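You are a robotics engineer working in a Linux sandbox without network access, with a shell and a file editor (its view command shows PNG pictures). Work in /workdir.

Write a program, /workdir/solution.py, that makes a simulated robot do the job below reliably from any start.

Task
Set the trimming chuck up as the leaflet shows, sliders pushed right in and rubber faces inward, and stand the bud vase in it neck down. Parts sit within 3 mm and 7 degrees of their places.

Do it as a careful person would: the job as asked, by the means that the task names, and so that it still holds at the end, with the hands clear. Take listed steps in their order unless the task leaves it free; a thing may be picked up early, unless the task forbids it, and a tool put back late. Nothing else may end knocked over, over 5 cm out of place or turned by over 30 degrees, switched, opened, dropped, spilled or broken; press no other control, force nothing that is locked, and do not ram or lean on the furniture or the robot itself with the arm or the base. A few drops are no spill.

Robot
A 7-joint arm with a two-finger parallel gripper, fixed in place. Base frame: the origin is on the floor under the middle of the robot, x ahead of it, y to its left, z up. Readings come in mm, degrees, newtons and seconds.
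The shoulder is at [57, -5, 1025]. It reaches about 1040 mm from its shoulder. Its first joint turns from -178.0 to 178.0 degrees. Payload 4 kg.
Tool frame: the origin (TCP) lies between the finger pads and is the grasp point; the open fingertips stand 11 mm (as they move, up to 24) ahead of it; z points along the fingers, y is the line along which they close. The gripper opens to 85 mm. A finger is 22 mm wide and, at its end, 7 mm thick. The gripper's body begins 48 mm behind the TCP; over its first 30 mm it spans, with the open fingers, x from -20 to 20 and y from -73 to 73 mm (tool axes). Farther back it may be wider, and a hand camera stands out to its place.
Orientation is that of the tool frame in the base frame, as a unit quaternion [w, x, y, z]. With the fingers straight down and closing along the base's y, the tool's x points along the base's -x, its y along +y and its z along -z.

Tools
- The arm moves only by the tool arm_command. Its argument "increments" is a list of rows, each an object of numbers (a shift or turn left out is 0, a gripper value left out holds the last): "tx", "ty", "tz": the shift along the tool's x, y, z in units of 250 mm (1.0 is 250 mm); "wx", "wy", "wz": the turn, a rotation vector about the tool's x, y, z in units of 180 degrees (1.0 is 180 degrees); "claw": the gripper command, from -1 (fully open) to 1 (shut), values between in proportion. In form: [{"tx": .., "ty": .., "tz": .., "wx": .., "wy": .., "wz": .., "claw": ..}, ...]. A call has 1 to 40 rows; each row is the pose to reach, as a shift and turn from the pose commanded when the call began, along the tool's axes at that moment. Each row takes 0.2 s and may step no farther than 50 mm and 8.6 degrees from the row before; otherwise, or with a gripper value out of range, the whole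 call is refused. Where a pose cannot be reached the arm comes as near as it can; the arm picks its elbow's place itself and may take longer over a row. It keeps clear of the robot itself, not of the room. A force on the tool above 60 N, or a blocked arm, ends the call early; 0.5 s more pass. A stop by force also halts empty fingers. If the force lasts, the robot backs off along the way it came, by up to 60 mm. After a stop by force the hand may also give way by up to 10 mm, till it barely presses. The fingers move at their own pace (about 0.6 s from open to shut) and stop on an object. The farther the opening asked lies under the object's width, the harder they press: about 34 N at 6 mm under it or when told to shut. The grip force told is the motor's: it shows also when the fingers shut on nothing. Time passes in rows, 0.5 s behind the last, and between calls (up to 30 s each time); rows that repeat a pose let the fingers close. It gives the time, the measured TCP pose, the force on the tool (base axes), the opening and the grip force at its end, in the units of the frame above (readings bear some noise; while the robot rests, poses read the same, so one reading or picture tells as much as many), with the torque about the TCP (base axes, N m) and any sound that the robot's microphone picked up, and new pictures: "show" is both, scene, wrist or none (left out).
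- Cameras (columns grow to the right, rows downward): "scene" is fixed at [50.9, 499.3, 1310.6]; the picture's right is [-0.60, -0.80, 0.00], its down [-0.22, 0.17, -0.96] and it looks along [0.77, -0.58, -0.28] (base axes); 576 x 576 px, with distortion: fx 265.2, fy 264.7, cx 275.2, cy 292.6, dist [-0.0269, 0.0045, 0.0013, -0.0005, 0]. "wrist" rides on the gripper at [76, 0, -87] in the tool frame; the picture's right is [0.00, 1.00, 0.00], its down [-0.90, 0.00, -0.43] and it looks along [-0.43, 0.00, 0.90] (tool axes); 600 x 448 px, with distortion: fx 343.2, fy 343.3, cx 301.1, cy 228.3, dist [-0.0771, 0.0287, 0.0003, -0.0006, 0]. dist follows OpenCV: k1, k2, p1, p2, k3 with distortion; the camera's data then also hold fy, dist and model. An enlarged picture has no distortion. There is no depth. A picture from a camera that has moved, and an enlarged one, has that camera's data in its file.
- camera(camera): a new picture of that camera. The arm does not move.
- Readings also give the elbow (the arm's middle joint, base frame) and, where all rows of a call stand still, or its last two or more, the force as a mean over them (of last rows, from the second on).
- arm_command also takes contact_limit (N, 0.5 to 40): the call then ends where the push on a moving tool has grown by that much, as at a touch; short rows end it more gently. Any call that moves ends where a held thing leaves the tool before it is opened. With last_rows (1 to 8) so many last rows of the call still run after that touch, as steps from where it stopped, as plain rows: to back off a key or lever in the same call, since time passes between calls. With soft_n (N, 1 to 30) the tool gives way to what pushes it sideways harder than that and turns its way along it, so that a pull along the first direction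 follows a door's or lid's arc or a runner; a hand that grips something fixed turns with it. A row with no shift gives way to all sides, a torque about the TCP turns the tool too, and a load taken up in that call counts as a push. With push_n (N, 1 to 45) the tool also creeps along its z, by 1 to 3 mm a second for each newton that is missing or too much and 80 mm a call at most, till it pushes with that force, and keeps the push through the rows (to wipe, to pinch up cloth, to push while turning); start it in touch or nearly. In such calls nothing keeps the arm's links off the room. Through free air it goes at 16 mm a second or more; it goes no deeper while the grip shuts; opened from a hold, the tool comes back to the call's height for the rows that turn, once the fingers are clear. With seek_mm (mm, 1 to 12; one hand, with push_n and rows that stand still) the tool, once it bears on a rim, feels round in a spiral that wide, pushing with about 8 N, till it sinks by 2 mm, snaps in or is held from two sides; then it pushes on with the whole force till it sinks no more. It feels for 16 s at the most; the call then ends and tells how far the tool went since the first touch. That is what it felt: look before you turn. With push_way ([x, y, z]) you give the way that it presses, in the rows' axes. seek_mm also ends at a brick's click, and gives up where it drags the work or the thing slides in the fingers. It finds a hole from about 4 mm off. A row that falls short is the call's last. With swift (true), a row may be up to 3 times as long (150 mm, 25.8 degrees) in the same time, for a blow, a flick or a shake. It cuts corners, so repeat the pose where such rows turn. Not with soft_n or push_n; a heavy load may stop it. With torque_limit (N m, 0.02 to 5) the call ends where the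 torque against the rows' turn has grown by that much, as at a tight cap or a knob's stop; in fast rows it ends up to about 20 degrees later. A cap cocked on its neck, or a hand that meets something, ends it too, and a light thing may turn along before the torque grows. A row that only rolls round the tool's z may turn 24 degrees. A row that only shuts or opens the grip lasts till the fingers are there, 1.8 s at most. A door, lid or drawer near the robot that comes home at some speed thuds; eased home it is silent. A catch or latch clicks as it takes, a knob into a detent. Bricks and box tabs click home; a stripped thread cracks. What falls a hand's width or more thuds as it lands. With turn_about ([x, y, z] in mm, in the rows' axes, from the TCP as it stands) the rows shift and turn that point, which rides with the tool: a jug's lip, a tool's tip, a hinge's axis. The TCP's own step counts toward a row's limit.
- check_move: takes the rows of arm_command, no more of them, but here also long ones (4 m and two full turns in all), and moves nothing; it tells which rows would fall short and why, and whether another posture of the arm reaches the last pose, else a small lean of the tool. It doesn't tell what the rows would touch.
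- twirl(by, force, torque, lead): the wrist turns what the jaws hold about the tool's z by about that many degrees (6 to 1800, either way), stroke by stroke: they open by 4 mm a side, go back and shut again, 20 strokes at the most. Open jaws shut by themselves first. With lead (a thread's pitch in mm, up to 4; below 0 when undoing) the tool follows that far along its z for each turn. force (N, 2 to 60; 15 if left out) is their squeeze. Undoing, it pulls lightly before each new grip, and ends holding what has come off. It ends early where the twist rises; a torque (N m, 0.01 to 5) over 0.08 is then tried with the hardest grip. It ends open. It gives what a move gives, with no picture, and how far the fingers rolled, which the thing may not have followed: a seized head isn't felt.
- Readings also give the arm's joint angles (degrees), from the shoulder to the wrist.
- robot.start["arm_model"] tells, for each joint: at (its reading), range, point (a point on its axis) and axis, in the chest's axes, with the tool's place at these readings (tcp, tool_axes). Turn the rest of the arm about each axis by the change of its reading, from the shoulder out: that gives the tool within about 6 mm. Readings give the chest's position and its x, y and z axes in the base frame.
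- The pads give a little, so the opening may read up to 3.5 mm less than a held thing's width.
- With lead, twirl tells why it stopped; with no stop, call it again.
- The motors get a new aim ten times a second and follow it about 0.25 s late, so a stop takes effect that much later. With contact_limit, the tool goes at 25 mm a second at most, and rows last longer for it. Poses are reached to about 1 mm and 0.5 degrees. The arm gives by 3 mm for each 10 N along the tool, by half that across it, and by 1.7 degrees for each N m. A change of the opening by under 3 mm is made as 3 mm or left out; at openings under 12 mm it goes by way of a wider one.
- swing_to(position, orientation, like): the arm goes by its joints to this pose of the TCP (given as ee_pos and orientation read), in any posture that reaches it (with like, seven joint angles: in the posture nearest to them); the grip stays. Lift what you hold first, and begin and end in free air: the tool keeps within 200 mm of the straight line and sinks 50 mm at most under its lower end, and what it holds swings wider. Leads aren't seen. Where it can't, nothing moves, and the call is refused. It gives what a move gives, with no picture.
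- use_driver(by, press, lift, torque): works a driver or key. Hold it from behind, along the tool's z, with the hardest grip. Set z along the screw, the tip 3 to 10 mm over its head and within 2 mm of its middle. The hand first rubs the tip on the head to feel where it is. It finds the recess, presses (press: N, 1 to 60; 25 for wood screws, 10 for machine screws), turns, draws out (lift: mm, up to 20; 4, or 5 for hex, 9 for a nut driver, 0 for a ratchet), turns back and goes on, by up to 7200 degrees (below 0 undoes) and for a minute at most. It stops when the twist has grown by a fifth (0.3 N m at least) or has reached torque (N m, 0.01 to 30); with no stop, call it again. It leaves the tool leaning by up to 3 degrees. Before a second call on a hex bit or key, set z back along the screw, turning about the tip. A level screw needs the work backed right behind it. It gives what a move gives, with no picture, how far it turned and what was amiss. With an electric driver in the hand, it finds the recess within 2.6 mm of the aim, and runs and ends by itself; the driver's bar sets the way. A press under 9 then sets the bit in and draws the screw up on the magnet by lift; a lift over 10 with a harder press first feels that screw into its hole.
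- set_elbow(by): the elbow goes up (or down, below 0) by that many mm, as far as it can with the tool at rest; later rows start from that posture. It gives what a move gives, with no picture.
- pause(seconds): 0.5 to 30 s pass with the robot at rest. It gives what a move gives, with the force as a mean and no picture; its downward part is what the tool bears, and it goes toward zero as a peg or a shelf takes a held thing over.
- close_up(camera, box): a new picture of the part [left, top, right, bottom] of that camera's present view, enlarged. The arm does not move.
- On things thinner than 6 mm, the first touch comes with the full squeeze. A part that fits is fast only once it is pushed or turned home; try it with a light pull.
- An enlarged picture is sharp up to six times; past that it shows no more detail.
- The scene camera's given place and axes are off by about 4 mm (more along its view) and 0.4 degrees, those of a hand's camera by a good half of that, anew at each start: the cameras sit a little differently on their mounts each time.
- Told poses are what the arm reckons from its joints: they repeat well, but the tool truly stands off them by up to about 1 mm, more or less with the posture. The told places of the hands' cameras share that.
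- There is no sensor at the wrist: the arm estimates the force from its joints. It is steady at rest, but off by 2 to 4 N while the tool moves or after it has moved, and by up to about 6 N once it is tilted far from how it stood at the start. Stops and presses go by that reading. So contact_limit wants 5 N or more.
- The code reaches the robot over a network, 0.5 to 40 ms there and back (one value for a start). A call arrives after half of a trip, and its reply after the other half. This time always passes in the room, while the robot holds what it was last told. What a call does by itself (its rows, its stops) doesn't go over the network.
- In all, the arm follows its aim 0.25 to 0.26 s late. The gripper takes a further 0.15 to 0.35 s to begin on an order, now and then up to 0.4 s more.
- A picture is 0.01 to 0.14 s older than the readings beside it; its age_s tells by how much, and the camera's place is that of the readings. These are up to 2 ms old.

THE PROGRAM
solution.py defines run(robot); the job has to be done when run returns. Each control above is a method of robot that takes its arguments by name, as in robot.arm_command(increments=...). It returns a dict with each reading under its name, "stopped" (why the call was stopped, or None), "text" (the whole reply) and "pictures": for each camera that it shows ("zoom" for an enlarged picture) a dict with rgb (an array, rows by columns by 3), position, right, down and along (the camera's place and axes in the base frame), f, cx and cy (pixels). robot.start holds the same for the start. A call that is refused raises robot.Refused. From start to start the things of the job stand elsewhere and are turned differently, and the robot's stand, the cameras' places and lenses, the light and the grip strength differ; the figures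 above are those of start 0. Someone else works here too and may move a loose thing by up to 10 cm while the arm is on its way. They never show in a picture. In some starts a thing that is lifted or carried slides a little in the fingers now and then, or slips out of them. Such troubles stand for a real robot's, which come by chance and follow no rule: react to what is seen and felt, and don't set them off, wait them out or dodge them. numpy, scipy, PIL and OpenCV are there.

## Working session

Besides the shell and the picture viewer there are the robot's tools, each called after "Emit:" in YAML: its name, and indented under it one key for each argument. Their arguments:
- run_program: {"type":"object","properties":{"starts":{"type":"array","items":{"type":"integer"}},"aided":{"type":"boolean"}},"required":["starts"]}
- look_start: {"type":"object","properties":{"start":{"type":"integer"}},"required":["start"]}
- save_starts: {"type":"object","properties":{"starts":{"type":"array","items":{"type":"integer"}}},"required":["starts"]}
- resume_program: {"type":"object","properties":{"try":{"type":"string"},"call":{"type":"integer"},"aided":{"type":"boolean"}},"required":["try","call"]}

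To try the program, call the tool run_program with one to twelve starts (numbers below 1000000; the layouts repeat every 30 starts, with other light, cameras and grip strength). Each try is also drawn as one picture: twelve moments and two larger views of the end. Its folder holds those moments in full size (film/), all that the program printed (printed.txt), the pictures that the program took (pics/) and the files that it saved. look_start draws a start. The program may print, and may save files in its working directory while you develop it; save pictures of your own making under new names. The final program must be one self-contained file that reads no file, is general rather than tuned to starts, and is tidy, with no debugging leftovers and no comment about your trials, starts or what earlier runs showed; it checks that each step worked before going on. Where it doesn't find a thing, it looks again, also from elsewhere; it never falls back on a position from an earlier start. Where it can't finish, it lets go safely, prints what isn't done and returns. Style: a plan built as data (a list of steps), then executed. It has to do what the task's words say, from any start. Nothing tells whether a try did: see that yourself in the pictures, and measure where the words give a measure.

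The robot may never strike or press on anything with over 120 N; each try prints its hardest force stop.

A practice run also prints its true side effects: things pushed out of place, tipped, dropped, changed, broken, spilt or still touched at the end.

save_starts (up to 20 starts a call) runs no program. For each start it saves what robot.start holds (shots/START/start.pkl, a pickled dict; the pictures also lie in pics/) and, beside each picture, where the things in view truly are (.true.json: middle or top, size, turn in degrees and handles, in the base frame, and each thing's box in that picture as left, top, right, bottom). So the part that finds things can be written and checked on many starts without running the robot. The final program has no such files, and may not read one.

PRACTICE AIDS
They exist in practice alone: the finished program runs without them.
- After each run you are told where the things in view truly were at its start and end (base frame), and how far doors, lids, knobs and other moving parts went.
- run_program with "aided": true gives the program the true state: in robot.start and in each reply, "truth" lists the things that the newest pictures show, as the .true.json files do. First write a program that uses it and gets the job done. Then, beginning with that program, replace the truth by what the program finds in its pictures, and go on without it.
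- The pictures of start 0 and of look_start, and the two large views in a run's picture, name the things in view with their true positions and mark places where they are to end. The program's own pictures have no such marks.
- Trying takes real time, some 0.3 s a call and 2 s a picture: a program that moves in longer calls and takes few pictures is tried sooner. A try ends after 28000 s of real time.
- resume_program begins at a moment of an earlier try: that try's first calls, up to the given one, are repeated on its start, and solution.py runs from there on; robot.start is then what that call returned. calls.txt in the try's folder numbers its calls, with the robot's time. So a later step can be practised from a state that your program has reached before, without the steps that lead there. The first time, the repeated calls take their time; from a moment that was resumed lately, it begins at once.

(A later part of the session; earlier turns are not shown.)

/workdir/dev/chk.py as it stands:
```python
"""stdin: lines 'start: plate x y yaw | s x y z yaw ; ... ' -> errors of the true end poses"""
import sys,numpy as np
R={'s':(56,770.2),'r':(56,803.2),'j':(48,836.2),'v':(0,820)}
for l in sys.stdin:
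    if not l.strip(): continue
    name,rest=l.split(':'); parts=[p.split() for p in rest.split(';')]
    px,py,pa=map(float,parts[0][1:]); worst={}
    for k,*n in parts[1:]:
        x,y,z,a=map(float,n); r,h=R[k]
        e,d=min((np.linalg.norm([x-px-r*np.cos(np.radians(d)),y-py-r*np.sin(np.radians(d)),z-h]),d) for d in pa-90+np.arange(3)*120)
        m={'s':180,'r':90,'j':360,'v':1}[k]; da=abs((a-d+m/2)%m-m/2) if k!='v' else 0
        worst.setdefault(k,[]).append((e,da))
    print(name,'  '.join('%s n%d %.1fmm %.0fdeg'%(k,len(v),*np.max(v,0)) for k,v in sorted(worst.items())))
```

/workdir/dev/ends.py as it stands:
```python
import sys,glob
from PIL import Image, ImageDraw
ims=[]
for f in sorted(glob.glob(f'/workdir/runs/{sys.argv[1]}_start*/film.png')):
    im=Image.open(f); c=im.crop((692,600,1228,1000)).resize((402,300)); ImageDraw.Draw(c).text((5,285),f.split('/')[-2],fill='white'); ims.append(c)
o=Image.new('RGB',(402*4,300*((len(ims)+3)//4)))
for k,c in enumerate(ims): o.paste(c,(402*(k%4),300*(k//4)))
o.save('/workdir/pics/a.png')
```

View /workdir/pics/a.png

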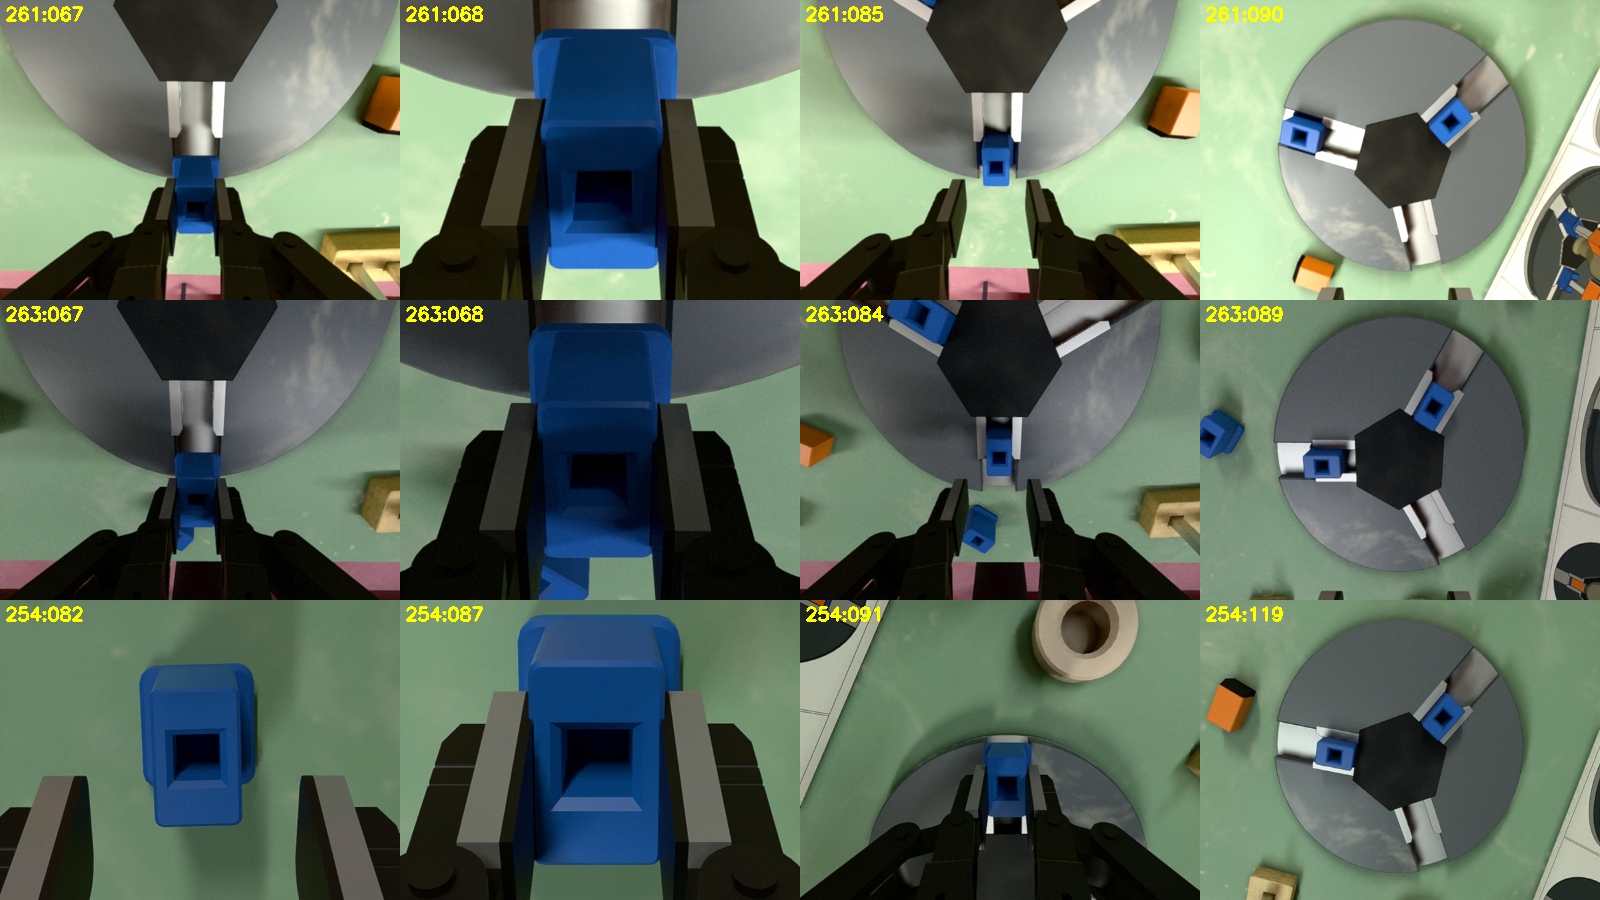

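Emit:
run_program:
  starts: [266,267,268,269,270,271,272,273,274,275,276,277]

```text
start 266: the program ran to its end; ended at 308 s after 248 calls; force stops 0; side effects: none; picture: runs/066_start266/film.png
truly, at the start (base frame, mm): chuck plate middle [664.0, 154.0, 753.0], turned -92.0 degrees; chuck slider middle [488.0, 423.0, 758.0], turned 1.0 degrees; square rod middle [572.0, -22.0, 781.0], turned -93.0 degrees; chuck jaw middle [483.0, 80.0, 754.0], turned 124.0 degrees; chuck slider middle [722.0, 378.0, 758.0], turned 76.0 degrees; square rod middle [570.0, -57.0, 781.0], turned -93.0 degrees; chuck jaw middle [600.0, 344.0, 754.0], turned 67.0 degrees; chuck slider middle [671.0, 320.0, 758.0], turned 48.0 degrees; square rod middle [569.0, -93.0, 781.0], turned -93.0 degrees; chuck jaw middle [609.0, 406.0, 754.0], turned 94.0 degrees; upturned bud vase middle [779.0, -48.0, 793.0], turned 33.0 degrees; rod block middle [570.0, -57.0, 752.0], turned -93.0 degrees; bisque collar middle [695.0, -40.0, 755.0], turned -90.0 degrees
truly, at the end (base frame, mm): chuck plate middle [664.0, 154.0, 753.0], turned -92.0 degrees; chuck slider middle [693.0, 202.0, 770.0], turned 58.0 degrees; square rod middle [690.0, 106.0, 803.0], turned -152.0 degrees; chuck jaw middle [616.0, 157.0, 836.0], turned 178.0 degrees; chuck slider middle [690.0, 105.0, 770.0], turned -62.0 degrees; square rod middle [608.0, 157.0, 803.0], turned -2.0 degrees; chuck jaw middle [689.0, 195.0, 836.0], turned 58.0 degrees; chuck slider middle [608.0, 156.0, 770.0], turned -2.0 degrees; chuck jaw middle [686.0, 114.0, 836.0], turned -62.0 degrees; upturned bud vase middle [664.0, 155.0, 820.0], turned 26.0 degrees; leaflet middle [937.0, 138.0, 873.0],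 turned -90.0 degrees; bisque collar middle [695.0, -40.0, 755.0], turned -90.0 degrees; rod block middle [570.0, -57.0, 752.0], turned -92.0 degrees
Done: the chuck is set up and the vase stands in it.

start 267: the program ran to its end; ended at 341 s after 264 calls; force stops 0; side effects: none; picture: runs/066_start267/film.png
truly, at the start (base frame, mm): chuck plate middle [732.0, 107.0, 753.0], turned -91.0 degrees; chuck slider middle [554.0, 171.0, 758.0], turned -50.0 degrees; square rod middle [532.0, -4.0, 781.0], turned -84.0 degrees; chuck jaw middle [561.0, 284.0, 754.0], turned -179.0 degrees; chuck slider middle [634.0, 264.0, 758.0], turned -71.0 degrees; square rod middle [535.0, -40.0, 781.0], turned -84.0 degrees; chuck jaw middle [627.0, 366.0, 754.0], turned 128.0 degrees; chuck slider middle [698.0, 312.0, 758.0], turned 11.0 degrees; square rod middle [539.0, -76.0, 781.0], turned -84.0 degrees; chuck jaw middle [760.0, 353.0, 754.0], turned -29.0 degrees; upturned bud vase middle [755.0, -88.0, 793.0], turned 24.0 degrees
truly, at the end (base frame, mm): chuck plate middle [732.0, 107.0, 753.0], turned -91.0 degrees; chuck slider middle [761.0, 155.0, 770.0], turned 59.0 degrees; square rod middle [760.0, 58.0, 803.0], turned -61.0 degrees; chuck jaw middle [685.0, 108.0, 836.0], turned 179.0 degrees; chuck slider middle [676.0, 108.0, 770.0], turned 179.0 degrees; square rod middle [677.0, 108.0, 803.0], turned -1.0 degrees; chuck jaw middle [757.0, 147.0, 836.0], turned 59.0 degrees; chuck slider middle [760.0, 58.0, 770.0], turned -61.0 degrees; chuck jaw middle [756.0, 65.0, 836.0], turned -61.0 degrees; upturned bud vase middle [733.0, 107.0, 820.0], turned 27.0 degrees; leaflet middle [975.0, 31.0, 873.0], turned -87.0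 degrees; bisque collar middle [705.0, -115.0, 755.0], turned -65.0 degrees; rod block middle [535.0, -40.0, 752.0], turned -84.0 degrees
Trouble: the fingers missed the slider.
Done: the chuck is set up and the vase stands in it.

start 268: the program ran to its end; ended at 752 s after 468 calls; force stops 0; side effects: none; picture: runs/066_start268/film.png
truly, at the start (base frame, mm): chuck plate middle [670.0, 155.0, 753.0], turned -90.0 degrees; chuck slider middle [577.0, 384.0, 758.0], turned -154.0 degrees; square rod middle [519.0, -16.0, 781.0], turned -56.0 degrees; chuck jaw middle [856.0, 410.0, 754.0], turned -132.0 degrees; chuck slider middle [514.0, 265.0, 758.0], turned -143.0 degrees; square rod middle [539.0, -46.0, 781.0], turned -56.0 degrees; chuck jaw middle [667.0, 329.0, 754.0], turned 57.0 degrees; chuck slider middle [645.0, 402.0, 758.0], turned 149.0 degrees; square rod middle [559.0, -76.0, 781.0], turned -56.0 degrees; chuck jaw middle [600.0, 309.0, 754.0], turned 29.0 degrees; upturned bud vase middle [778.0, -39.0, 793.0], turned 27.0 degrees; red thumb nut middle [610.0, -315.0, 876.0], turned -90.0 degrees; rod block middle [539.0, -46.0, 752.0], turned -56.0 degrees; bisque collar middle [695.0, -40.0, 755.0], turned -90.0 degrees; torn screen middle [700.0, -220.0, 760.0], turned -90.0 degrees; brush bridge middle [610.0, -400.0, 853.0], turned -90.0 degrees
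truly, at the end (base frame, mm): chuck plate middle [670.0, 155.0, 753.0], turned -90.0 degrees; chuck slider middle [698.0, 204.0, 770.0], turned -120.0 degrees; chuck jaw middle [693.0, 115.0, 836.0], turned -60.0 degrees; chuck slider middle [698.0, 106.0, 770.0], turned 120.0 degrees; square rod middle [614.0, 156.0, 803.0], turned 0.0 degrees; chuck jaw middle [622.0, 156.0, 836.0], turned -180.0 degrees; chuck slider middle [614.0, 156.0, 770.0], turned 0.0 degrees; square rod middle [698.0, 204.0, 803.0], turned -30.0 degrees; chuck jaw middle [694.0, 196.0, 836.0], turned 60.0 degrees; upturned bud vase middle [669.0, 156.0, 820.0], turned 24.0 degrees; leaflet middle [933.0, 140.0, 873.0], turned -89.0 degrees; bisque collar middle [695.0, -40.0, 755.0], turned -90.0 degrees; rod block middle [538.0, -46.0, 752.0], turned -56.0 degrees
Trouble: the slider does not lie as it was seen.
Trouble: stopped in row 2: the held thing left the tool; the commanded pose is now the measured one.
Trouble: the slider is no longer in the fingers.
Trouble: stopped in row 2: the held thing left the tool; the commanded pose is now the measured one.
Trouble: the jaw does not lie as it was seen.
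Done: the chuck is set up and the vase stands in it.

start 269: the program ran to its end; ended at 312 s after 244 calls; force stops 0; side effects: none; picture: runs/066_start269/film.png
truly, at the start (base frame, mm): chuck plate middle [513.0, 239.0, 753.0], turned -42.0 degrees; chuck slider middle [313.0, 354.0, 758.0], turned -135.0 degrees; square rod middle [532.0, 8.0, 781.0], turned -28.0 degrees; chuck jaw middle [237.0, 322.0, 754.0], turned -75.0 degrees; chuck slider middle [443.0, 464.0, 758.0], turned 17.0 degrees; square rod middle [564.0, -9.0, 781.0], turned -28.0 degrees; chuck jaw middle [374.0, 493.0, 754.0], turned 19.0 degrees; chuck slider middle [376.0, 377.0, 758.0], turned -143.0 degrees; square rod middle [596.0, -26.0, 781.0], turned -28.0 degrees; chuck jaw middle [545.0, 523.0, 754.0], turned 178.0 degrees; upturned bud vase middle [711.0, 149.0, 793.0], turned -90.0 degrees
truly, at the end (base frame, mm): chuck plate middle [513.0, 239.0, 753.0], turned -42.0 degrees; chuck slider middle [496.0, 293.0, 770.0], turned -73.0 degrees; square rod middle [476.0, 197.0, 803.0], turned -43.0 degrees; chuck jaw middle [499.0, 285.0, 836.0], turned 107.0 degrees; chuck slider middle [475.0, 197.0, 770.0], turned 48.0 degrees; square rod middle [497.0, 293.0, 803.0], turned 17.0 degrees; chuck jaw middle [559.0, 230.0, 836.0], turned -12.0 degrees; chuck slider middle [569.0, 227.0, 770.0], turned 168.0 degrees; square rod middle [568.0, 228.0, 803.0], turned -12.0 degrees; chuck jaw middle [482.0, 204.0, 836.0], turned -133.0 degrees; upturned bud vase middle [513.0, 240.0, 820.0], turned -97.0 degrees; bisque collar middle [668.0, 118.0, 755.0], turned -19.0 degrees; leaflet middle [769.0, 384.0, 873.0], turned -50.0 degrees; rod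 block middle [564.0, -8.0, 752.0], turned -28.0 degrees
Done: the chuck is set up and the vase stands in it.

start 270: the program ran to its end; ended at 334 s after 246 calls; force stops 0; side effects: none; picture: runs/066_start270/film.png
truly, at the start (base frame, mm): chuck plate middle [720.0, 105.0, 753.0], turned -90.0 degrees; chuck slider middle [648.0, 336.0, 758.0], turned 144.0 degrees; square rod middle [578.0, -98.0, 781.0], turned -80.0 degrees; chuck jaw middle [571.0, 280.0, 754.0], turned 166.0 degrees; chuck slider middle [627.0, 279.0, 758.0], turned -1.0 degrees; square rod middle [585.0, -133.0, 781.0], turned -80.0 degrees; chuck jaw middle [727.0, 342.0, 754.0], turned 91.0 degrees; chuck slider middle [800.0, 269.0, 758.0], turned 52.0 degrees; square rod middle [591.0, -169.0, 781.0], turned -80.0 degrees; chuck jaw middle [556.0, 94.0, 754.0], turned -78.0 degrees; upturned bud vase middle [731.0, -119.0, 793.0], turned -54.0 degrees; rod block middle [585.0, -133.0, 752.0], turned -80.0 degrees; red thumb nut middle [660.0, -365.0, 876.0], turned -90.0 degrees; bisque collar middle [696.0, -73.0, 755.0], turned -85.0 degrees
truly, at the end (base frame, mm): chuck plate middle [720.0, 105.0, 753.0], turned -90.0 degrees; chuck slider middle [748.0, 154.0, 770.0], turned -120.0 degrees; chuck jaw middle [674.0, 106.0, 836.0], turned -180.0 degrees; chuck slider middle [664.0, 106.0, 770.0], turned 0.0 degrees; square rod middle [665.0, 106.0, 803.0], turned 0.0 degrees; chuck jaw middle [744.0, 64.0, 836.0], turned -60.0 degrees; chuck slider middle [748.0, 57.0, 770.0], turned -60.0 degrees; chuck jaw middle [744.0, 146.0, 836.0], turned 60.0 degrees; upturned bud vase middle [720.0, 105.0, 820.0], turned -48.0 degrees; bisque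 collar middle [696.0, -73.0, 755.0], turned -85.0 degrees; leaflet middle [971.0, 56.0, 873.0], turned -87.0 degrees; rod block middle [584.0, -134.0, 752.0], turned -80.0 degrees
Done: the chuck is set up and the vase stands in it.

start 271: the program ran to its end; ended at 318 s after 239 calls; force stops 0; side effects: none; picture: runs/066_start271/film.png
truly, at the start (base frame, mm): chuck plate middle [534.0, 78.0, 753.0], turned -87.0 degrees; chuck slider middle [489.0, 316.0, 758.0], turned -157.0 degrees; square rod middle [493.0, -149.0, 781.0], turned -118.0 degrees; chuck jaw middle [421.0, 285.0, 754.0], turned -131.0 degrees; chuck slider middle [620.0, 257.0, 758.0], turned -144.0 degrees; square rod middle [476.0, -181.0, 781.0], turned -118.0 degrees; chuck jaw middle [547.0, 266.0, 754.0], turned 105.0 degrees; chuck slider middle [680.0, 236.0, 758.0], turned 175.0 degrees; square rod middle [459.0, -213.0, 781.0], turned -118.0 degrees; chuck jaw middle [720.0, 322.0, 754.0], turned -56.0 degrees; upturned bud vase middle [675.0, -153.0, 793.0], turned 56.0 degrees; rod block middle [476.0, -181.0, 752.0], turned -118.0 degrees; bisque collar middle [595.0, -140.0, 755.0], turned -90.0 degrees; leaflet middle [825.0, 55.0, 873.0], turned -90.0 degrees; torn screen middle [600.0, -320.0, 760.0], turned -90.0 degrees
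truly, at the end (base frame, mm): chuck plate middle [534.0, 78.0, 753.0], turned -87.0 degrees; chuck slider middle [478.0, 75.0, 770.0], turned -177.0 degrees; chuck jaw middle [487.0, 75.0, 836.0], turned -177.0 degrees; chuck slider middle [560.0, 128.0, 770.0], turned -117.0 degrees; square rod middle [478.0, 75.0, 803.0], turned -87.0 degrees; chuck jaw middle [556.0, 120.0, 836.0], turned 63.0 degrees; chuck slider middle [565.0, 31.0, 770.0], turned -57.0 degrees; square rod middle [559.0, 128.0, 803.0], turned -117.0 degrees; chuck jaw middle [561.0, 39.0, 836.0], turned -57.0 degrees; upturned bud vase middle [534.0, 78.0, 820.0], turned 61.0 degrees; leaflet middle [825.0, 55.0, 873.0], turned -90.0 degrees; bisque collar middle [595.0, -140.0, 755.0], turned -90.0 degrees; rod block middle [476.0, -181.0, 752.0], turned -119.0 degrees
Done: the chuck is set up and the vase stands in it.

start 272: the program ran to its end; ended at 318 s after 251 calls; force stops 0; side effects: none; picture: runs/066_start272/film.png
truly, at the start (base frame, mm): chuck plate middle [676.0, 156.0, 753.0], turned -89.0 degrees; chuck slider middle [700.0, 417.0, 758.0], turned 10.0 degrees; square rod middle [520.0, -10.0, 781.0], turned -119.0 degrees; chuck jaw middle [601.0, 376.0, 754.0], turned 163.0 degrees; chuck slider middle [666.0, 309.0, 758.0], turned -93.0 degrees; square rod middle [503.0, -42.0, 781.0], turned -119.0 degrees; chuck jaw middle [477.0, 415.0, 754.0], turned -173.0 degrees; chuck slider middle [782.0, 389.0, 758.0], turned 28.0 degrees; square rod middle [485.0, -73.0, 781.0], turned -119.0 degrees; chuck jaw middle [747.0, 331.0, 754.0], turned -32.0 degrees; upturned bud vase middle [699.0, -70.0, 793.0], turned 68.0 degrees; red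 thumb nut middle [610.0, -315.0, 876.0], turned -90.0 degrees; rod block middle [503.0, -42.0, 752.0], turned -119.0 degrees; bisque collar middle [643.0, -53.0, 755.0], turned -65.0 degrees; brush bridge middle [610.0, -400.0, 853.0], turned -90.0 degrees; new screen middle [610.0, -400.0, 827.0], turned -90.0 degrees
truly, at the end (base frame, mm): chuck plate middle [676.0, 156.0, 753.0], turned -89.0 degrees; chuck slider middle [620.0, 156.0, 770.0], turned 1.0 degrees; chuck jaw middle [699.0, 199.0, 836.0], turned 61.0 degrees; chuck slider middle [703.0, 207.0, 770.0], turned -119.0 degrees; square rod middle [621.0, 156.0, 803.0], turned -89.0 degrees; chuck jaw middle [630.0, 156.0, 836.0], turned -179.0 degrees; chuck slider middle [706.0, 109.0, 770.0], turned -59.0 degrees; square rod middle [703.0, 207.0, 803.0], turned -119.0 degrees; chuck jaw middle [701.0, 116.0, 836.0], turned -59.0 degrees; upturned bud vase middle [677.0, 157.0, 820.0], turned 71.0 degrees; leaflet middle [928.0, 164.0, 873.0], turned -89.0 degrees; bisque collar middle [643.0, -53.0, 755.0], turned -65.0 degrees; rod block middle [503.0, -42.0, 752.0], turned -119.0 degrees
Done: the chuck is set up and the vase stands in it.

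start 273: the program ran to its end; ended at 441 s after 306 calls; force stops 0; side effects: none; picture: runs/066_start273/film.png
truly, at the start (base frame, mm): chuck plate middle [620.0, 155.0, 753.0], turned -90.0 degrees; chuck slider middle [572.0, 392.0, 758.0], turned -143.0 degrees; square rod middle [487.0, -37.0, 781.0], turned -103.0 degrees; chuck jaw middle [429.0, 232.0, 754.0], turned 18.0 degrees; chuck slider middle [548.0, 319.0, 758.0], turned 55.0 degrees; square rod middle [479.0, -72.0, 781.0], turned -103.0 degrees; chuck jaw middle [479.0, 360.0, 754.0], turned -127.0 degrees; chuck slider middle [638.0, 326.0, 758.0], turned 32.0 degrees; square rod middle [471.0, -107.0, 781.0], turned -103.0 degrees; chuck jaw middle [719.0, 350.0, 754.0], turned 35.0 degrees; upturned bud vase middle [769.0, -79.0, 793.0], turned -8.0 degrees; rod block middle [479.0, -72.0, 752.0], turned -103.0 degrees; bisque collar middle [645.0, -40.0, 755.0], turned -90.0 degrees
truly, at the end (base frame, mm): chuck plate middle [620.0, 155.0, 753.0], turned -90.0 degrees; chuck slider middle [649.0, 107.0, 770.0], turned 120.0 degrees; chuck jaw middle [644.0, 196.0, 836.0], turned 60.0 degrees; chuck slider middle [648.0, 204.0, 770.0], turned 60.0 degrees; square rod middle [564.0, 156.0, 803.0], turned -90.0 degrees; chuck jaw middle [573.0, 156.0, 836.0], turned 180.0 degrees; chuck slider middle [564.0, 156.0, 770.0], turned 0.0 degrees; square rod middle [649.0, 203.0, 803.0], turned -30.0 degrees; chuck jaw middle [644.0, 114.0, 836.0], turned -60.0 degrees; upturned bud vase middle [620.0, 155.0, 820.0], turned 3.0 degrees; leaflet middle [860.0, 216.0, 873.0], turned -91.0 degrees; bisque collar middle [645.0, -40.0, 755.0], turned -90.0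 degrees; rod block middle [478.0, -72.0, 752.0], turned -103.0 degrees
Trouble: stopped in row 7: the held thing left the tool; the commanded pose is now the measured one.
Done: the chuck is set up and the vase stands in it.

start 274: the program ran to its end; ended at 297 s after 236 calls; force stops 0; side effects: none; picture: runs/066_start274/film.png
truly, at the start (base frame, mm): chuck plate middle [637.0, 165.0, 753.0], turned -94.0 degrees; chuck slider middle [448.0, 389.0, 758.0], turned 65.0 degrees; square rod middle [462.0, 4.0, 781.0], turned -98.0 degrees; chuck jaw middle [418.0, 163.0, 754.0], turned -56.0 degrees; chuck slider middle [687.0, 337.0, 758.0], turned 142.0 degrees; square rod middle [457.0, -32.0, 781.0], turned -98.0 degrees; chuck jaw middle [471.0, 333.0, 754.0], turned -147.0 degrees; chuck slider middle [619.0, 372.0, 758.0], turned 156.0 degrees; square rod middle [452.0, -67.0, 781.0], turned -98.0 degrees; chuck jaw middle [551.0, 328.0, 754.0], turned -114.0 degrees; upturned bud vase middle [586.0, -32.0, 793.0], turned -145.0 degrees; red thumb nut middle [560.0, -315.0, 876.0], turned -90.0 degrees; brush bridge middle [560.0, -400.0, 853.0], turned -90.0 degrees; torn screen middle [650.0, -220.0, 760.0], turned -90.0 degrees; new screen middle [560.0, -400.0, 827.0], turned -90.0 degrees; rod block middle [457.0, -32.0, 752.0], turned -98.0 degrees
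truly, at the end (base frame, mm): chuck plate middle [637.0, 165.0, 753.0], turned -94.0 degrees; chuck slider middle [668.0, 211.0, 770.0], turned 56.0 degrees; chuck jaw middle [663.0, 202.0, 836.0], turned 56.0 degrees; chuck slider middle [661.0, 114.0, 770.0], turned 116.0 degrees; square rod middle [581.0, 170.0, 803.0], turned -95.0 degrees; chuck jaw middle [590.0, 169.0, 836.0], turned 175.0 degrees; chuck slider middle [581.0, 169.0, 770.0], turned 176.0 degrees; square rod middle [668.0, 210.0, 803.0], turned -34.0 degrees; chuck jaw middle [657.0, 122.0, 836.0], turned -64.0 degrees; upturned bud vase middle [637.0, 164.0, 820.0], turned -144.0 degrees; leaflet middle [879.0, 176.0, 873.0], turned -89.0 degrees; bisque collar middle [645.0, -40.0, 755.0], turned -90.0 degrees; rod block middle [456.0, -31.0, 752.0], turned -97.0 degrees
Done: the chuck is set up and the vase stands in it.

start 275: the program ran to its end; ended at 299 s after 240 calls; force stops 0; side effects: none; picture: runs/066_start275/film.png
truly, at the start (base frame, mm): chuck plate middle [662.0, 4.0, 753.0], turned -93.0 degrees; chuck slider middle [556.0, 252.0, 758.0], turned 106.0 degrees; square rod middle [500.0, -159.0, 781.0], turned -87.0 degrees; chuck jaw middle [483.0, 93.0, 754.0], turned -111.0 degrees; chuck slider middle [535.0, 179.0, 758.0], turned 0.0 degrees; square rod middle [502.0, -195.0, 781.0], turned -87.0 degrees; chuck jaw middle [504.0, -23.0, 754.0], turned -15.0 degrees; chuck slider middle [621.0, 165.0, 758.0], turned -34.0 degrees; square rod middle [504.0, -231.0, 781.0], turned -87.0 degrees; chuck jaw middle [714.0, 192.0, 754.0], turned 129.0 degrees; upturned bud vase middle [665.0, -248.0, 793.0], turned -140.0 degrees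; rod block middle [502.0, -195.0, 752.0], turned -87.0 degrees; red thumb nut middle [610.0, -465.0, 876.0], turned -90.0 degrees; brush bridge middle [610.0, -550.0, 853.0], turned -90.0 degrees; new screen middle [610.0, -550.0, 827.0], turned -90.0 degrees; bisque collar middle [658.0, -196.0, 755.0], turned -113.0 degrees
truly, at the end (base frame, mm): chuck plate middle [662.0, 4.0, 753.0], turned -93.0 degrees; chuck slider middle [693.0, 51.0, 770.0], turned 57.0 degrees; chuck jaw middle [616.0, 6.0, 836.0], turned 177.0 degrees; chuck slider middle [687.0, -46.0, 770.0], turned -63.0 degrees; square rod middle [607.0, 6.0, 803.0], turned -93.0 degrees; chuck jaw middle [689.0, 43.0, 836.0], turned 57.0 degrees; chuck slider middle [606.0, 6.0, 770.0], turned -3.0 degrees; square rod middle [694.0, 50.0, 803.0], turned -33.0 degrees; chuck jaw middle [684.0, -38.0, 836.0], turned -63.0 degrees; upturned bud vase middle [662.0, 4.0, 820.0], turned -173.0 degrees; leaflet middle [925.0, 5.0, 873.0], turned -90.0 degrees; bisque collar middle [658.0, -196.0, 755.0], turned -113.0 degrees; rod block middle [501.0, -195.0, 752.0], turned -87.0 degrees
Done: the chuck is set up and the vase stands in it.

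start 276: the program ran to its end; ended at 328 s after 253 calls; force stops 0; side effects: none; picture: runs/066_start276/film.png
truly, at the start (base frame, mm): chuck plate middle [570.0, 55.0, 753.0], turned -90.0 degrees; chuck slider middle [362.0, 247.0, 758.0], turned -154.0 degrees; square rod middle [500.0, -119.0, 781.0], turned -113.0 degrees; chuck jaw middle [588.0, 284.0, 754.0], turned 11.0 degrees; chuck slider middle [390.0, 115.0, 758.0], turned -18.0 degrees; square rod middle [486.0, -152.0, 781.0], turned -113.0 degrees; chuck jaw middle [688.0, 258.0, 754.0], turned -4.0 degrees; chuck slider middle [557.0, 213.0, 758.0], turned 1.0 degrees; square rod middle [472.0, -185.0, 781.0], turned -113.0 degrees; chuck jaw middle [684.0, 336.0, 754.0], turned -68.0 degrees; upturned bud vase middle [709.0, -163.0, 793.0], turned -95.0 degrees; leaflet middle [832.0, 115.0, 873.0], turned -90.0 degrees
truly, at the end (base frame, mm): chuck plate middle [570.0, 55.0, 753.0], turned -90.0 degrees; chuck slider middle [599.0, 103.0, 770.0], turned -120.0 degrees; square rod middle [598.0, 6.0, 803.0], turned -150.0 degrees; chuck jaw middle [594.0, 96.0, 836.0], turned 60.0 degrees; chuck slider middle [598.0, 6.0, 770.0], turned -60.0 degrees; square rod middle [514.0, 56.0, 803.0], turned -90.0 degrees; chuck jaw middle [594.0, 14.0, 836.0], turned -60.0 degrees; chuck slider middle [513.0, 56.0, 770.0], turned 0.0 degrees; chuck jaw middle [523.0, 56.0, 836.0], turned -180.0 degrees; upturned bud vase middle [570.0, 55.0, 820.0], turned -98.0 degrees; leaflet middle [832.0, 115.0, 873.0], turned -90.0 degrees; bisque collar middle [595.0, -140.0, 755.0], turned -90.0 degrees; rod block middle [486.0, -152.0, 752.0], turned -113.0 degrees
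Done: the chuck is set up and the vase stands in it.

start 277: the program ran to its end; ended at 295 s after 227 calls; force stops 0; side effects: none; picture: runs/066_start277/film.png
truly, at the start (base frame, mm): chuck plate middle [586.0, 211.0, 753.0], turned -178.0 degrees; chuck slider middle [366.0, 378.0, 758.0], turned 96.0 degrees; square rod middle [478.0, 43.0, 781.0], turned -101.0 degrees; chuck jaw middle [417.0, 444.0, 754.0], turned 145.0 degrees; chuck slider middle [587.0, 455.0, 758.0], turned 104.0 degrees; square rod middle [471.0, 8.0, 781.0], turned -101.0 degrees; chuck jaw middle [488.0, 410.0, 754.0], turned 111.0 degrees; chuck slider middle [572.0, 381.0, 758.0], turned -22.0 degrees; square rod middle [465.0, -27.0, 781.0], turned -101.0 degrees; chuck jaw middle [634.0, 398.0, 754.0], turned 11.0 degrees; upturned bud vase middle [597.0, 12.0, 799.0], turned -118.0 degrees; red thumb nut middle [510.0, -265.0, 876.0], turned -90.0 degrees; brush bridge middle [510.0, -350.0, 853.0], turned -90.0 degrees; new screen middle [510.0, -350.0, 827.0], turned -90.0 degrees; torn screen middle [600.0, -170.0, 760.0], turned -90.0 degrees; red thumb nut middle [510.0, -435.0, 876.0], turned -90.0 degrees
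truly, at the end (base frame, mm): chuck plate middle [586.0, 211.0, 753.0], turned -178.0 degrees; chuck slider middle [583.0, 267.0, 770.0], turned 92.0 degrees; square rod middle [539.0, 181.0, 803.0], turned -148.0 degrees; chuck jaw middle [584.0, 258.0, 836.0], turned 92.0 degrees; chuck slider middle [538.0, 181.0, 770.0], turned 32.0 degrees; square rod middle [584.0, 267.0, 803.0], turned -88.0 degrees; chuck jaw middle [628.0, 190.0, 836.0], turned -27.0 degrees; chuck slider middle [635.0, 185.0, 770.0], turned -27.0 degrees; chuck jaw middle [546.0, 186.0, 836.0], turned -148.0 degrees; upturned bud vase middle [586.0, 211.0, 820.0], turned -128.0 degrees; leaflet middle [828.0, 139.0, 873.0], turned -88.0 degrees; bisque collar middle [597.0, 12.0, 755.0], turned -118.0 degrees; rod block middle [472.0, 8.0, 752.0], turned -101.0 degrees
Done: the chuck is set up and the vase stands in it.
```

```bash
cd /workdir; python3 dev/chk.py <<'E'
266: p 664 154 -92; s 693 202 770 58; r 690 106 803 -152; j 616 157 836 178; s 690 105 770 -62; r 608 157 803 -2; j 689 195 836 58; s 608 156 770 -2; j 686 114 836 -62; v 664 155 820 0
267: p 732 107 -91; s 761 155 770 59; r 760 58 803 -61; j 685 108 836 179; s 676 108 770 179; r 677 108 803 -1; j 757 147 836 59; s 760 58 770 -61; j 756 65 836 -61; v 733 107 820 0
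268: p 670 155 -90; s 698 204 770 -120; j 693 115 836 -60; s 698 106 770 120; r 614 156 803 0; j 622 156 836 -180; s 614 156 770 0; r 698 204 803 -30; j 694 196 836 60; v 669 156 820 0
269: p 513 239 -42; s 496 293 770 -73; r 476 197 803 -43; j 499 285 836 107; s 475 197 770 48; r 497 293 803 17; j 559 230 836 -12; s 569 227 770 168; r 568 228 803 -12; j 482 204 836 -133; v 513 240 820 0
270: p 720 105 -90; s 748 154 770 -120; j 674 106 836 -180; s 664 106 770 0; r 665 106 803 0; j 744 64 836 -60; s 748 57 770 -60; j 744 146 836 60; v 720 105 820 0
271: p 534 78 -87; s 478 75 770 -177; j 487 75 836 -177; s 560 128 770 -117; r 478 75 803 -87; j 556 120 836 63; s 565 31 770 -57; r 559 128 803 -117; j 561 39 836 -57; v 534 78 820 0
272: p 676 156 -89; s 620 156 770 1; j 699 199 836 61; s 703 207 770 -119; r 621 156 803 -89; j 630 156 836 -179; s 706 109 770 -59; r 703 207 803 -119; j 701 116 836 -59; v 677 157 820 0
273: p 620 155 -90; s 649 107 770 120; j 644 196 836 60; s 648 204 770 60; r 564 156 803 -90; j 573 156 836 180; s 564 156 770 0; r 649 203 803 -30; j 644 114 836 -60; v 620 155 820 0
274: p 637 165 -94; s 668 211 770 56; j 663 202 836 56; s 661 114 770 116; r 581 170 803 -95; j 590 169 836 175; s 581 169 770 176; r 668 210 803 -34; j 657 122 836 -64; v 637 164 820 0
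275: p 662 4 -93; s 693 51 770 57; j 616 6 836 177; s 687 -46 770 -63; r 607 6 803 -93; j 689 43 836 57; s 606 6 770 -3; r 694 50 803 -33; j 684 -38 836 -63; v 662 4 820 0
276: p 570 55 -90; s 599 103 770 -120; r 598 6 803 -150; j 594 96 836 60; s 598 6 770 -60; r 514 56 803 -90; j 594 14 836 -60; s 513 56 770 0; j 523 56 836 -180; v 570 55 820 0
277: p 586 211 -178; s 583 267 770 92; r 539 181 803 -148; j 584 258 836 92; s 538 181 770 32; r 584 267 803 -88; j 628 190 836 -27; s 635 185 770 -27; j 546 186 836 -148; v 586 211 820 0
E
python3 dev/ends.py 066
```

```text
266 j n3 2.4mm 0deg  r n2 1.5mm 0deg  s n3 0.9mm 0deg  v n1 1.0mm 0deg
267 j n3 1.2mm 0deg  r n2 1.0mm 0deg  s n3 0.9mm 0deg  v n1 1.0mm 0deg
268 j n3 1.9mm 0deg  r n2 1.0mm 0deg  s n3 1.0mm 0deg  v n1 1.4mm 0deg
269 j n3 1.4mm 1deg  r n3 1.5mm 1deg  s n3 1.3mm 1deg  v n1 1.0mm 0deg
270 j n3 2.2mm 0deg  r n1 1.4mm 0deg  s n3 1.0mm 0deg  v n1 0.0mm 0deg
271 j n3 1.5mm 0deg  r n2 0.5mm 0deg  s n3 0.6mm 0deg  v n1 0.0mm 0deg
272 j n3 2.2mm 0deg  r n2 2.0mm 0deg  s n3 2.0mm 0deg  v n1 1.4mm 0deg
273 j n3 1.4mm 0deg  r n2 1.1mm 0deg  s n3 1.1mm 0deg  v n1 0.0mm 0deg
274 j n3 2.9mm 1deg  r n2 1.5mm 1deg  s n3 0.9mm 0deg  v n1 1.0mm 0deg
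275 j n3 2.0mm 0deg  r n2 1.8mm 0deg  s n3 1.0mm 0deg  v n1 0.0mm 0deg
276 j n3 1.4mm 0deg  r n2 1.0mm 0deg  s n3 1.4mm 0deg  v n1 0.0mm 0deg
277 j n3 1.6mm 1deg  r n2 0.6mm 0deg  s n3 1.1mm 1deg  v n1 0.0mm 0deg
```

View /workdir/pics/a.png

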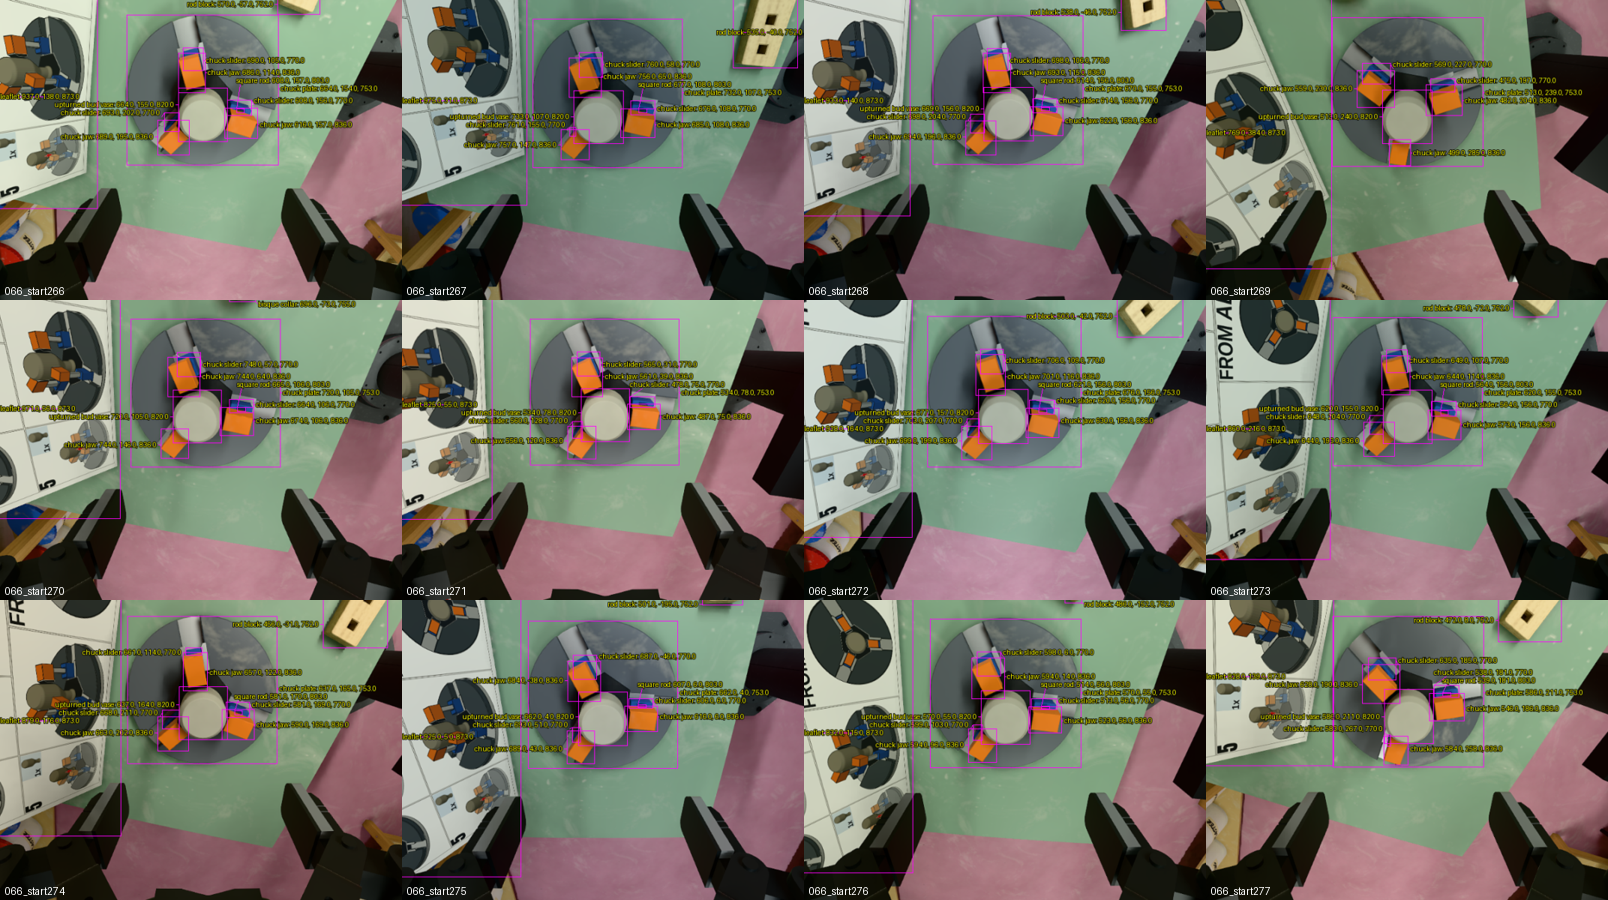

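Emit:
run_program:
  starts: [278,279,280,281,282,283]

```text
start 278: the program ran to its end; ended at 317 s after 242 calls; force stops 0; side effects: none; picture: runs/067_start278/film.png
truly, at the start (base frame, mm): chuck plate middle [670.0, 155.0, 753.0], turned -90.0 degrees; chuck slider middle [482.0, 321.0, 758.0], turned 177.0 degrees; square rod middle [555.0, -35.0, 781.0], turned -79.0 degrees; chuck jaw middle [561.0, 380.0, 754.0], turned -42.0 degrees; chuck slider middle [598.0, 308.0, 758.0], turned -6.0 degrees; square rod middle [562.0, -70.0, 781.0], turned -79.0 degrees; chuck jaw middle [749.0, 317.0, 754.0], turned -167.0 degrees; chuck slider middle [668.0, 338.0, 758.0], turned -98.0 degrees; square rod middle [569.0, -105.0, 781.0], turned -79.0 degrees; chuck jaw middle [762.0, 415.0, 754.0], turned 99.0 degrees; upturned bud vase middle [736.0, -94.0, 793.0], turned -75.0 degrees; rod block middle [562.0, -70.0, 752.0], turned -79.0 degrees; red thumb nut middle [610.0, -315.0, 876.0], turned -90.0 degrees; bisque collar middle [695.0, -40.0, 755.0], turned -90.0 degrees; torn screen middle [700.0, -220.0, 760.0], turned -90.0 degrees
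truly, at the end (base frame, mm): chuck plate middle [670.0, 155.0, 753.0], turned -90.0 degrees; chuck slider middle [698.0, 204.0, 770.0], turned -120.0 degrees; square rod middle [699.0, 107.0, 803.0], turned -60.0 degrees; chuck jaw middle [694.0, 195.0, 836.0], turned 60.0 degrees; chuck slider middle [614.0, 156.0, 770.0], turned 0.0 degrees; square rod middle [614.0, 156.0, 803.0], turned 0.0 degrees; chuck jaw middle [623.0, 156.0, 836.0], turned -180.0 degrees; chuck slider middle [699.0, 107.0, 770.0], turned 120.0 degrees; chuck jaw middle [694.0, 115.0, 836.0], turned -60.0 degrees; upturned bud vase middle [669.0, 154.0, 820.0], turned -72.0 degrees; leaflet middle [931.0, 164.0, 873.0], turned -89.0 degrees; bisque collar middle [695.0, -40.0, 755.0], turned -90.0 degrees; rod block middle [560.0, -71.0, 752.0], turned -79.0 degrees
Done: the chuck is set up and the vase stands in it.

start 279: the program ran to its end; ended at 299 s after 241 calls; force stops 0; side effects: none; picture: runs/067_start279/film.png
truly, at the start (base frame, mm): chuck plate middle [670.0, 105.0, 753.0], turned -90.0 degrees; chuck slider middle [613.0, 362.0, 758.0], turned 31.0 degrees; square rod middle [523.0, -59.0, 781.0], turned -74.0 degrees; chuck jaw middle [747.0, 288.0, 754.0], turned 131.0 degrees; chuck slider middle [587.0, 258.0, 758.0], turned -111.0 degrees; square rod middle [533.0, -93.0, 781.0], turned -74.0 degrees; chuck jaw middle [482.0, 134.0, 754.0], turned 105.0 degrees; chuck slider middle [671.0, 286.0, 758.0], turned 6.0 degrees; square rod middle [543.0, -128.0, 781.0], turned -74.0 degrees; chuck jaw middle [725.0, 384.0, 754.0], turned 89.0 degrees; upturned bud vase middle [776.0, -65.0, 793.0], turned 177.0 degrees
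truly, at the end (base frame, mm): chuck plate middle [670.0, 105.0, 753.0], turned -90.0 degrees; chuck slider middle [699.0, 56.0, 770.0], turned -60.0 degrees; square rod middle [698.0, 57.0, 803.0], turned -60.0 degrees; chuck jaw middle [622.0, 106.0, 836.0], turned 180.0 degrees; chuck slider middle [698.0, 154.0, 770.0], turned -120.0 degrees; square rod middle [614.0, 105.0, 803.0], turned 0.0 degrees; chuck jaw middle [694.0, 146.0, 836.0], turned 60.0 degrees; chuck slider middle [614.0, 106.0, 770.0], turned 0.0 degrees; chuck jaw middle [694.0, 65.0, 836.0], turned -60.0 degrees; upturned bud vase middle [670.0, 105.0, 820.0], turned 178.0 degrees; leaflet middle [923.0, 121.0, 873.0], turned -90.0 degrees; bisque collar middle [695.0, -90.0, 755.0], turned -90.0 degrees; rod block middle [533.0, -93.0, 752.0], turned -74.0 degrees
Done: the chuck is set up and the vase stands in it.

start 280: the program ran to its end; ended at 378 s after 272 calls; force stops 0; side effects: none; picture: runs/067_start280/film.png
truly, at the start (base frame, mm): chuck plate middle [691.0, 9.0, 753.0], turned -87.0 degrees; chuck slider middle [500.0, 130.0, 758.0], turned -119.0 degrees; square rod middle [508.0, -51.0, 781.0], turned -83.0 degrees; chuck jaw middle [480.0, 13.0, 754.0], turned 81.0 degrees; chuck slider middle [613.0, 207.0, 758.0], turned -28.0 degrees; square rod middle [512.0, -87.0, 781.0], turned -83.0 degrees; chuck jaw middle [561.0, 249.0, 754.0], turned -84.0 degrees; chuck slider middle [700.0, 168.0, 758.0], turned 49.0 degrees; square rod middle [516.0, -123.0, 781.0], turned -83.0 degrees; chuck jaw middle [764.0, 268.0, 754.0], turned 111.0 degrees; upturned bud vase middle [694.0, -183.0, 793.0], turned -96.0 degrees; rod block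 middle [512.0, -87.0, 752.0], turned -83.0 degrees
truly, at the end (base frame, mm): chuck plate middle [691.0, 9.0, 753.0], turned -87.0 degrees; chuck slider middle [635.0, 6.0, 770.0], turned 3.0 degrees; square rod middle [635.0, 6.0, 803.0], turned -87.0 degrees; chuck jaw middle [717.0, -30.0, 836.0], turned -58.0 degrees; chuck slider middle [717.0, 59.0, 770.0], turned 62.0 degrees; chuck jaw middle [714.0, 51.0, 836.0], turned 62.0 degrees; chuck slider middle [722.0, -39.0, 770.0], turned 122.0 degrees; square rod middle [721.0, -39.0, 803.0], turned -58.0 degrees; chuck jaw middle [643.0, 6.0, 836.0], turned -177.0 degrees; upturned bud vase middle [690.0, 9.0, 820.0], turned -60.0 degrees; leaflet middle [929.0, 28.0, 873.0], turned -91.0 degrees; rod block middle [512.0, -87.0, 752.0], turned -83.0 degrees; bisque collar middle [647.0, -208.0, 755.0], turned -61.0 degrees
Trouble: stopped in row 1: the held thing left the tool; the commanded pose is now the measured one.
Done: the chuck is set up and the vase stands in it.

start 281: the program ran to its end; ended at 365 s after 271 calls; force stops 0; side effects: none; picture: runs/067_start281/film.png
truly, at the start (base frame, mm): chuck plate middle [675.0, 58.0, 753.0], turned -86.0 degrees; chuck slider middle [538.0, 233.0, 758.0], turned -101.0 degrees; square rod middle [552.0, -143.0, 781.0], turned -93.0 degrees; chuck jaw middle [510.0, 80.0, 754.0], turned 71.0 degrees; chuck slider middle [620.0, 212.0, 758.0], turned 88.0 degrees; square rod middle [550.0, -179.0, 781.0], turned -93.0 degrees; chuck jaw middle [650.0, 274.0, 754.0], turned -92.0 degrees; chuck slider middle [707.0, 221.0, 758.0], turned 139.0 degrees; square rod middle [548.0, -215.0, 781.0], turned -93.0 degrees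; chuck jaw middle [805.0, 305.0, 754.0], turned -143.0 degrees; upturned bud vase middle [774.0, -193.0, 793.0], turned -132.0 degrees; red thumb nut middle [610.0, -415.0, 876.0], turned -90.0 degrees; rod block middle [550.0, -179.0, 752.0], turned -93.0 degrees; brush bridge middle [610.0, -500.0, 853.0], turned -90.0 degrees; new screen middle [610.0, -500.0, 827.0], turned -90.0 degrees; red thumb nut middle [610.0, -585.0, 876.0], turned -90.0 degrees
truly, at the end (base frame, mm): chuck plate middle [675.0, 58.0, 753.0], turned -86.0 degrees; chuck slider middle [619.0, 54.0, 770.0], turned -176.0 degrees; chuck jaw middle [697.0, 99.0, 836.0], turned 64.0 degrees; chuck slider middle [701.0, 108.0, 770.0], turned 64.0 degrees; square rod middle [620.0, 54.0, 803.0], turned -86.0 degrees; chuck jaw middle [629.0, 54.0, 836.0], turned -176.0 degrees; chuck slider middle [706.0, 11.0, 770.0], turned 123.0 degrees; square rod middle [701.0, 107.0, 803.0], turned -26.0 degrees; chuck jaw middle [702.0, 19.0, 836.0], turned -57.0 degrees; upturned bud vase middle [676.0, 58.0, 820.0], turned -134.0 degrees; leaflet middle [925.0, 55.0, 873.0], turned -90.0 degrees; bisque collar middle [734.0, -155.0, 755.0], turned -88.0 degrees; rod block middle [548.0, -179.0, 752.0], turned -94.0 degrees
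Trouble: the fingers missed the jaw.
Done: the chuck is set up and the vase stands in it.

start 282: the program ran to its end; ended at 305 s after 251 calls; force stops 0; side effects: none; picture: runs/067_start282/film.png
truly, at the start (base frame, mm): chuck plate middle [638.0, 55.0, 753.0], turned -93.0 degrees; chuck slider middle [586.0, 222.0, 758.0], turned -73.0 degrees; square rod middle [619.0, -136.0, 781.0], turned -95.0 degrees; chuck jaw middle [533.0, 315.0, 754.0], turned 142.0 degrees; chuck slider middle [660.0, 262.0, 758.0], turned 30.0 degrees; square rod middle [616.0, -172.0, 781.0], turned -95.0 degrees; chuck jaw middle [762.0, 285.0, 754.0], turned -41.0 degrees; chuck slider middle [728.0, 227.0, 758.0], turned 45.0 degrees; square rod middle [613.0, -208.0, 781.0], turned -95.0 degrees; chuck jaw middle [475.0, 192.0, 754.0], turned 127.0 degrees; upturned bud vase middle [760.0, -199.0, 793.0], turned 48.0 degrees; red thumb nut middle [610.0, -415.0, 876.0], turned -90.0 degrees; brush bridge middle [610.0, -500.0, 853.0], turned -90.0 degrees; new screen middle [610.0, -500.0, 827.0], turned -90.0 degrees; rod block middle [616.0, -172.0, 752.0], turned -95.0 degrees; red thumb nut middle [610.0, -585.0, 876.0], turned -90.0 degrees
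truly, at the end (base frame, mm): chuck plate middle [638.0, 55.0, 753.0], turned -93.0 degrees; chuck slider middle [582.0, 58.0, 770.0], turned 177.0 degrees; chuck jaw middle [591.0, 58.0, 836.0], turned 177.0 degrees; chuck slider middle [668.0, 102.0, 770.0], turned 57.0 degrees; chuck jaw middle [660.0, 14.0, 836.0], turned -63.0 degrees; chuck slider middle [664.0, 5.0, 770.0], turned -63.0 degrees; square rod middle [582.0, 58.0, 803.0], turned -93.0 degrees; chuck jaw middle [664.0, 94.0, 836.0], turned 57.0 degrees; upturned bud vase middle [638.0, 55.0, 820.0], turned 44.0 degrees; bisque collar middle [695.0, -140.0, 755.0], turned -90.0 degrees; leaflet middle [924.0, 5.0, 873.0], turned -86.0 degrees; rod block middle [615.0, -172.0, 752.0], turned -95.0 degrees
Done: the chuck is set up and the vase stands in it.

start 283: the program ran to its end; ended at 299 s after 242 calls; force stops 0; side effects: none; picture: runs/067_start283/film.png
truly, at the start (base frame, mm): chuck plate middle [637.0, 162.0, 753.0], turned -88.0 degrees; chuck slider middle [550.0, 339.0, 758.0], turned 43.0 degrees; square rod middle [493.0, -44.0, 781.0], turned -122.0 degrees; chuck jaw middle [434.0, 395.0, 754.0], turned 91.0 degrees; chuck slider middle [578.0, 406.0, 758.0], turned -47.0 degrees; square rod middle [474.0, -75.0, 781.0], turned -122.0 degrees; chuck jaw middle [487.0, 348.0, 754.0], turned -109.0 degrees; chuck slider middle [678.0, 415.0, 758.0], turned -160.0 degrees; square rod middle [455.0, -106.0, 781.0], turned -122.0 degrees; chuck jaw middle [692.0, 354.0, 754.0], turned 2.0 degrees; upturned bud vase middle [728.0, -46.0, 793.0], turned -119.0 degrees
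truly, at the end (base frame, mm): chuck plate middle [637.0, 162.0, 753.0], turned -88.0 degrees; chuck slider middle [664.0, 212.0, 770.0], turned 62.0 degrees; square rod middle [668.0, 115.0, 803.0], turned -148.0 degrees; chuck jaw middle [660.0, 204.0, 836.0], turned 62.0 degrees; chuck slider middle [581.0, 161.0, 770.0], turned 2.0 degrees; square rod middle [581.0, 161.0, 803.0], turned -88.0 degrees; chuck jaw middle [590.0, 161.0, 836.0], turned -178.0 degrees; chuck slider middle [668.0, 115.0, 770.0], turned 122.0 degrees; chuck jaw middle [663.0, 122.0, 836.0], turned -58.0 degrees; upturned bud vase middle [638.0, 162.0, 820.0], turned -115.0 degrees; leaflet middle [875.0, 155.0, 873.0], turned -90.0 degrees; bisque collar middle [645.0, -40.0, 755.0], turned -90.0 degrees; rod block middle [474.0, -75.0, 752.0], turned -122.0 degrees
Done: the chuck is set up and the vase stands in it.
```

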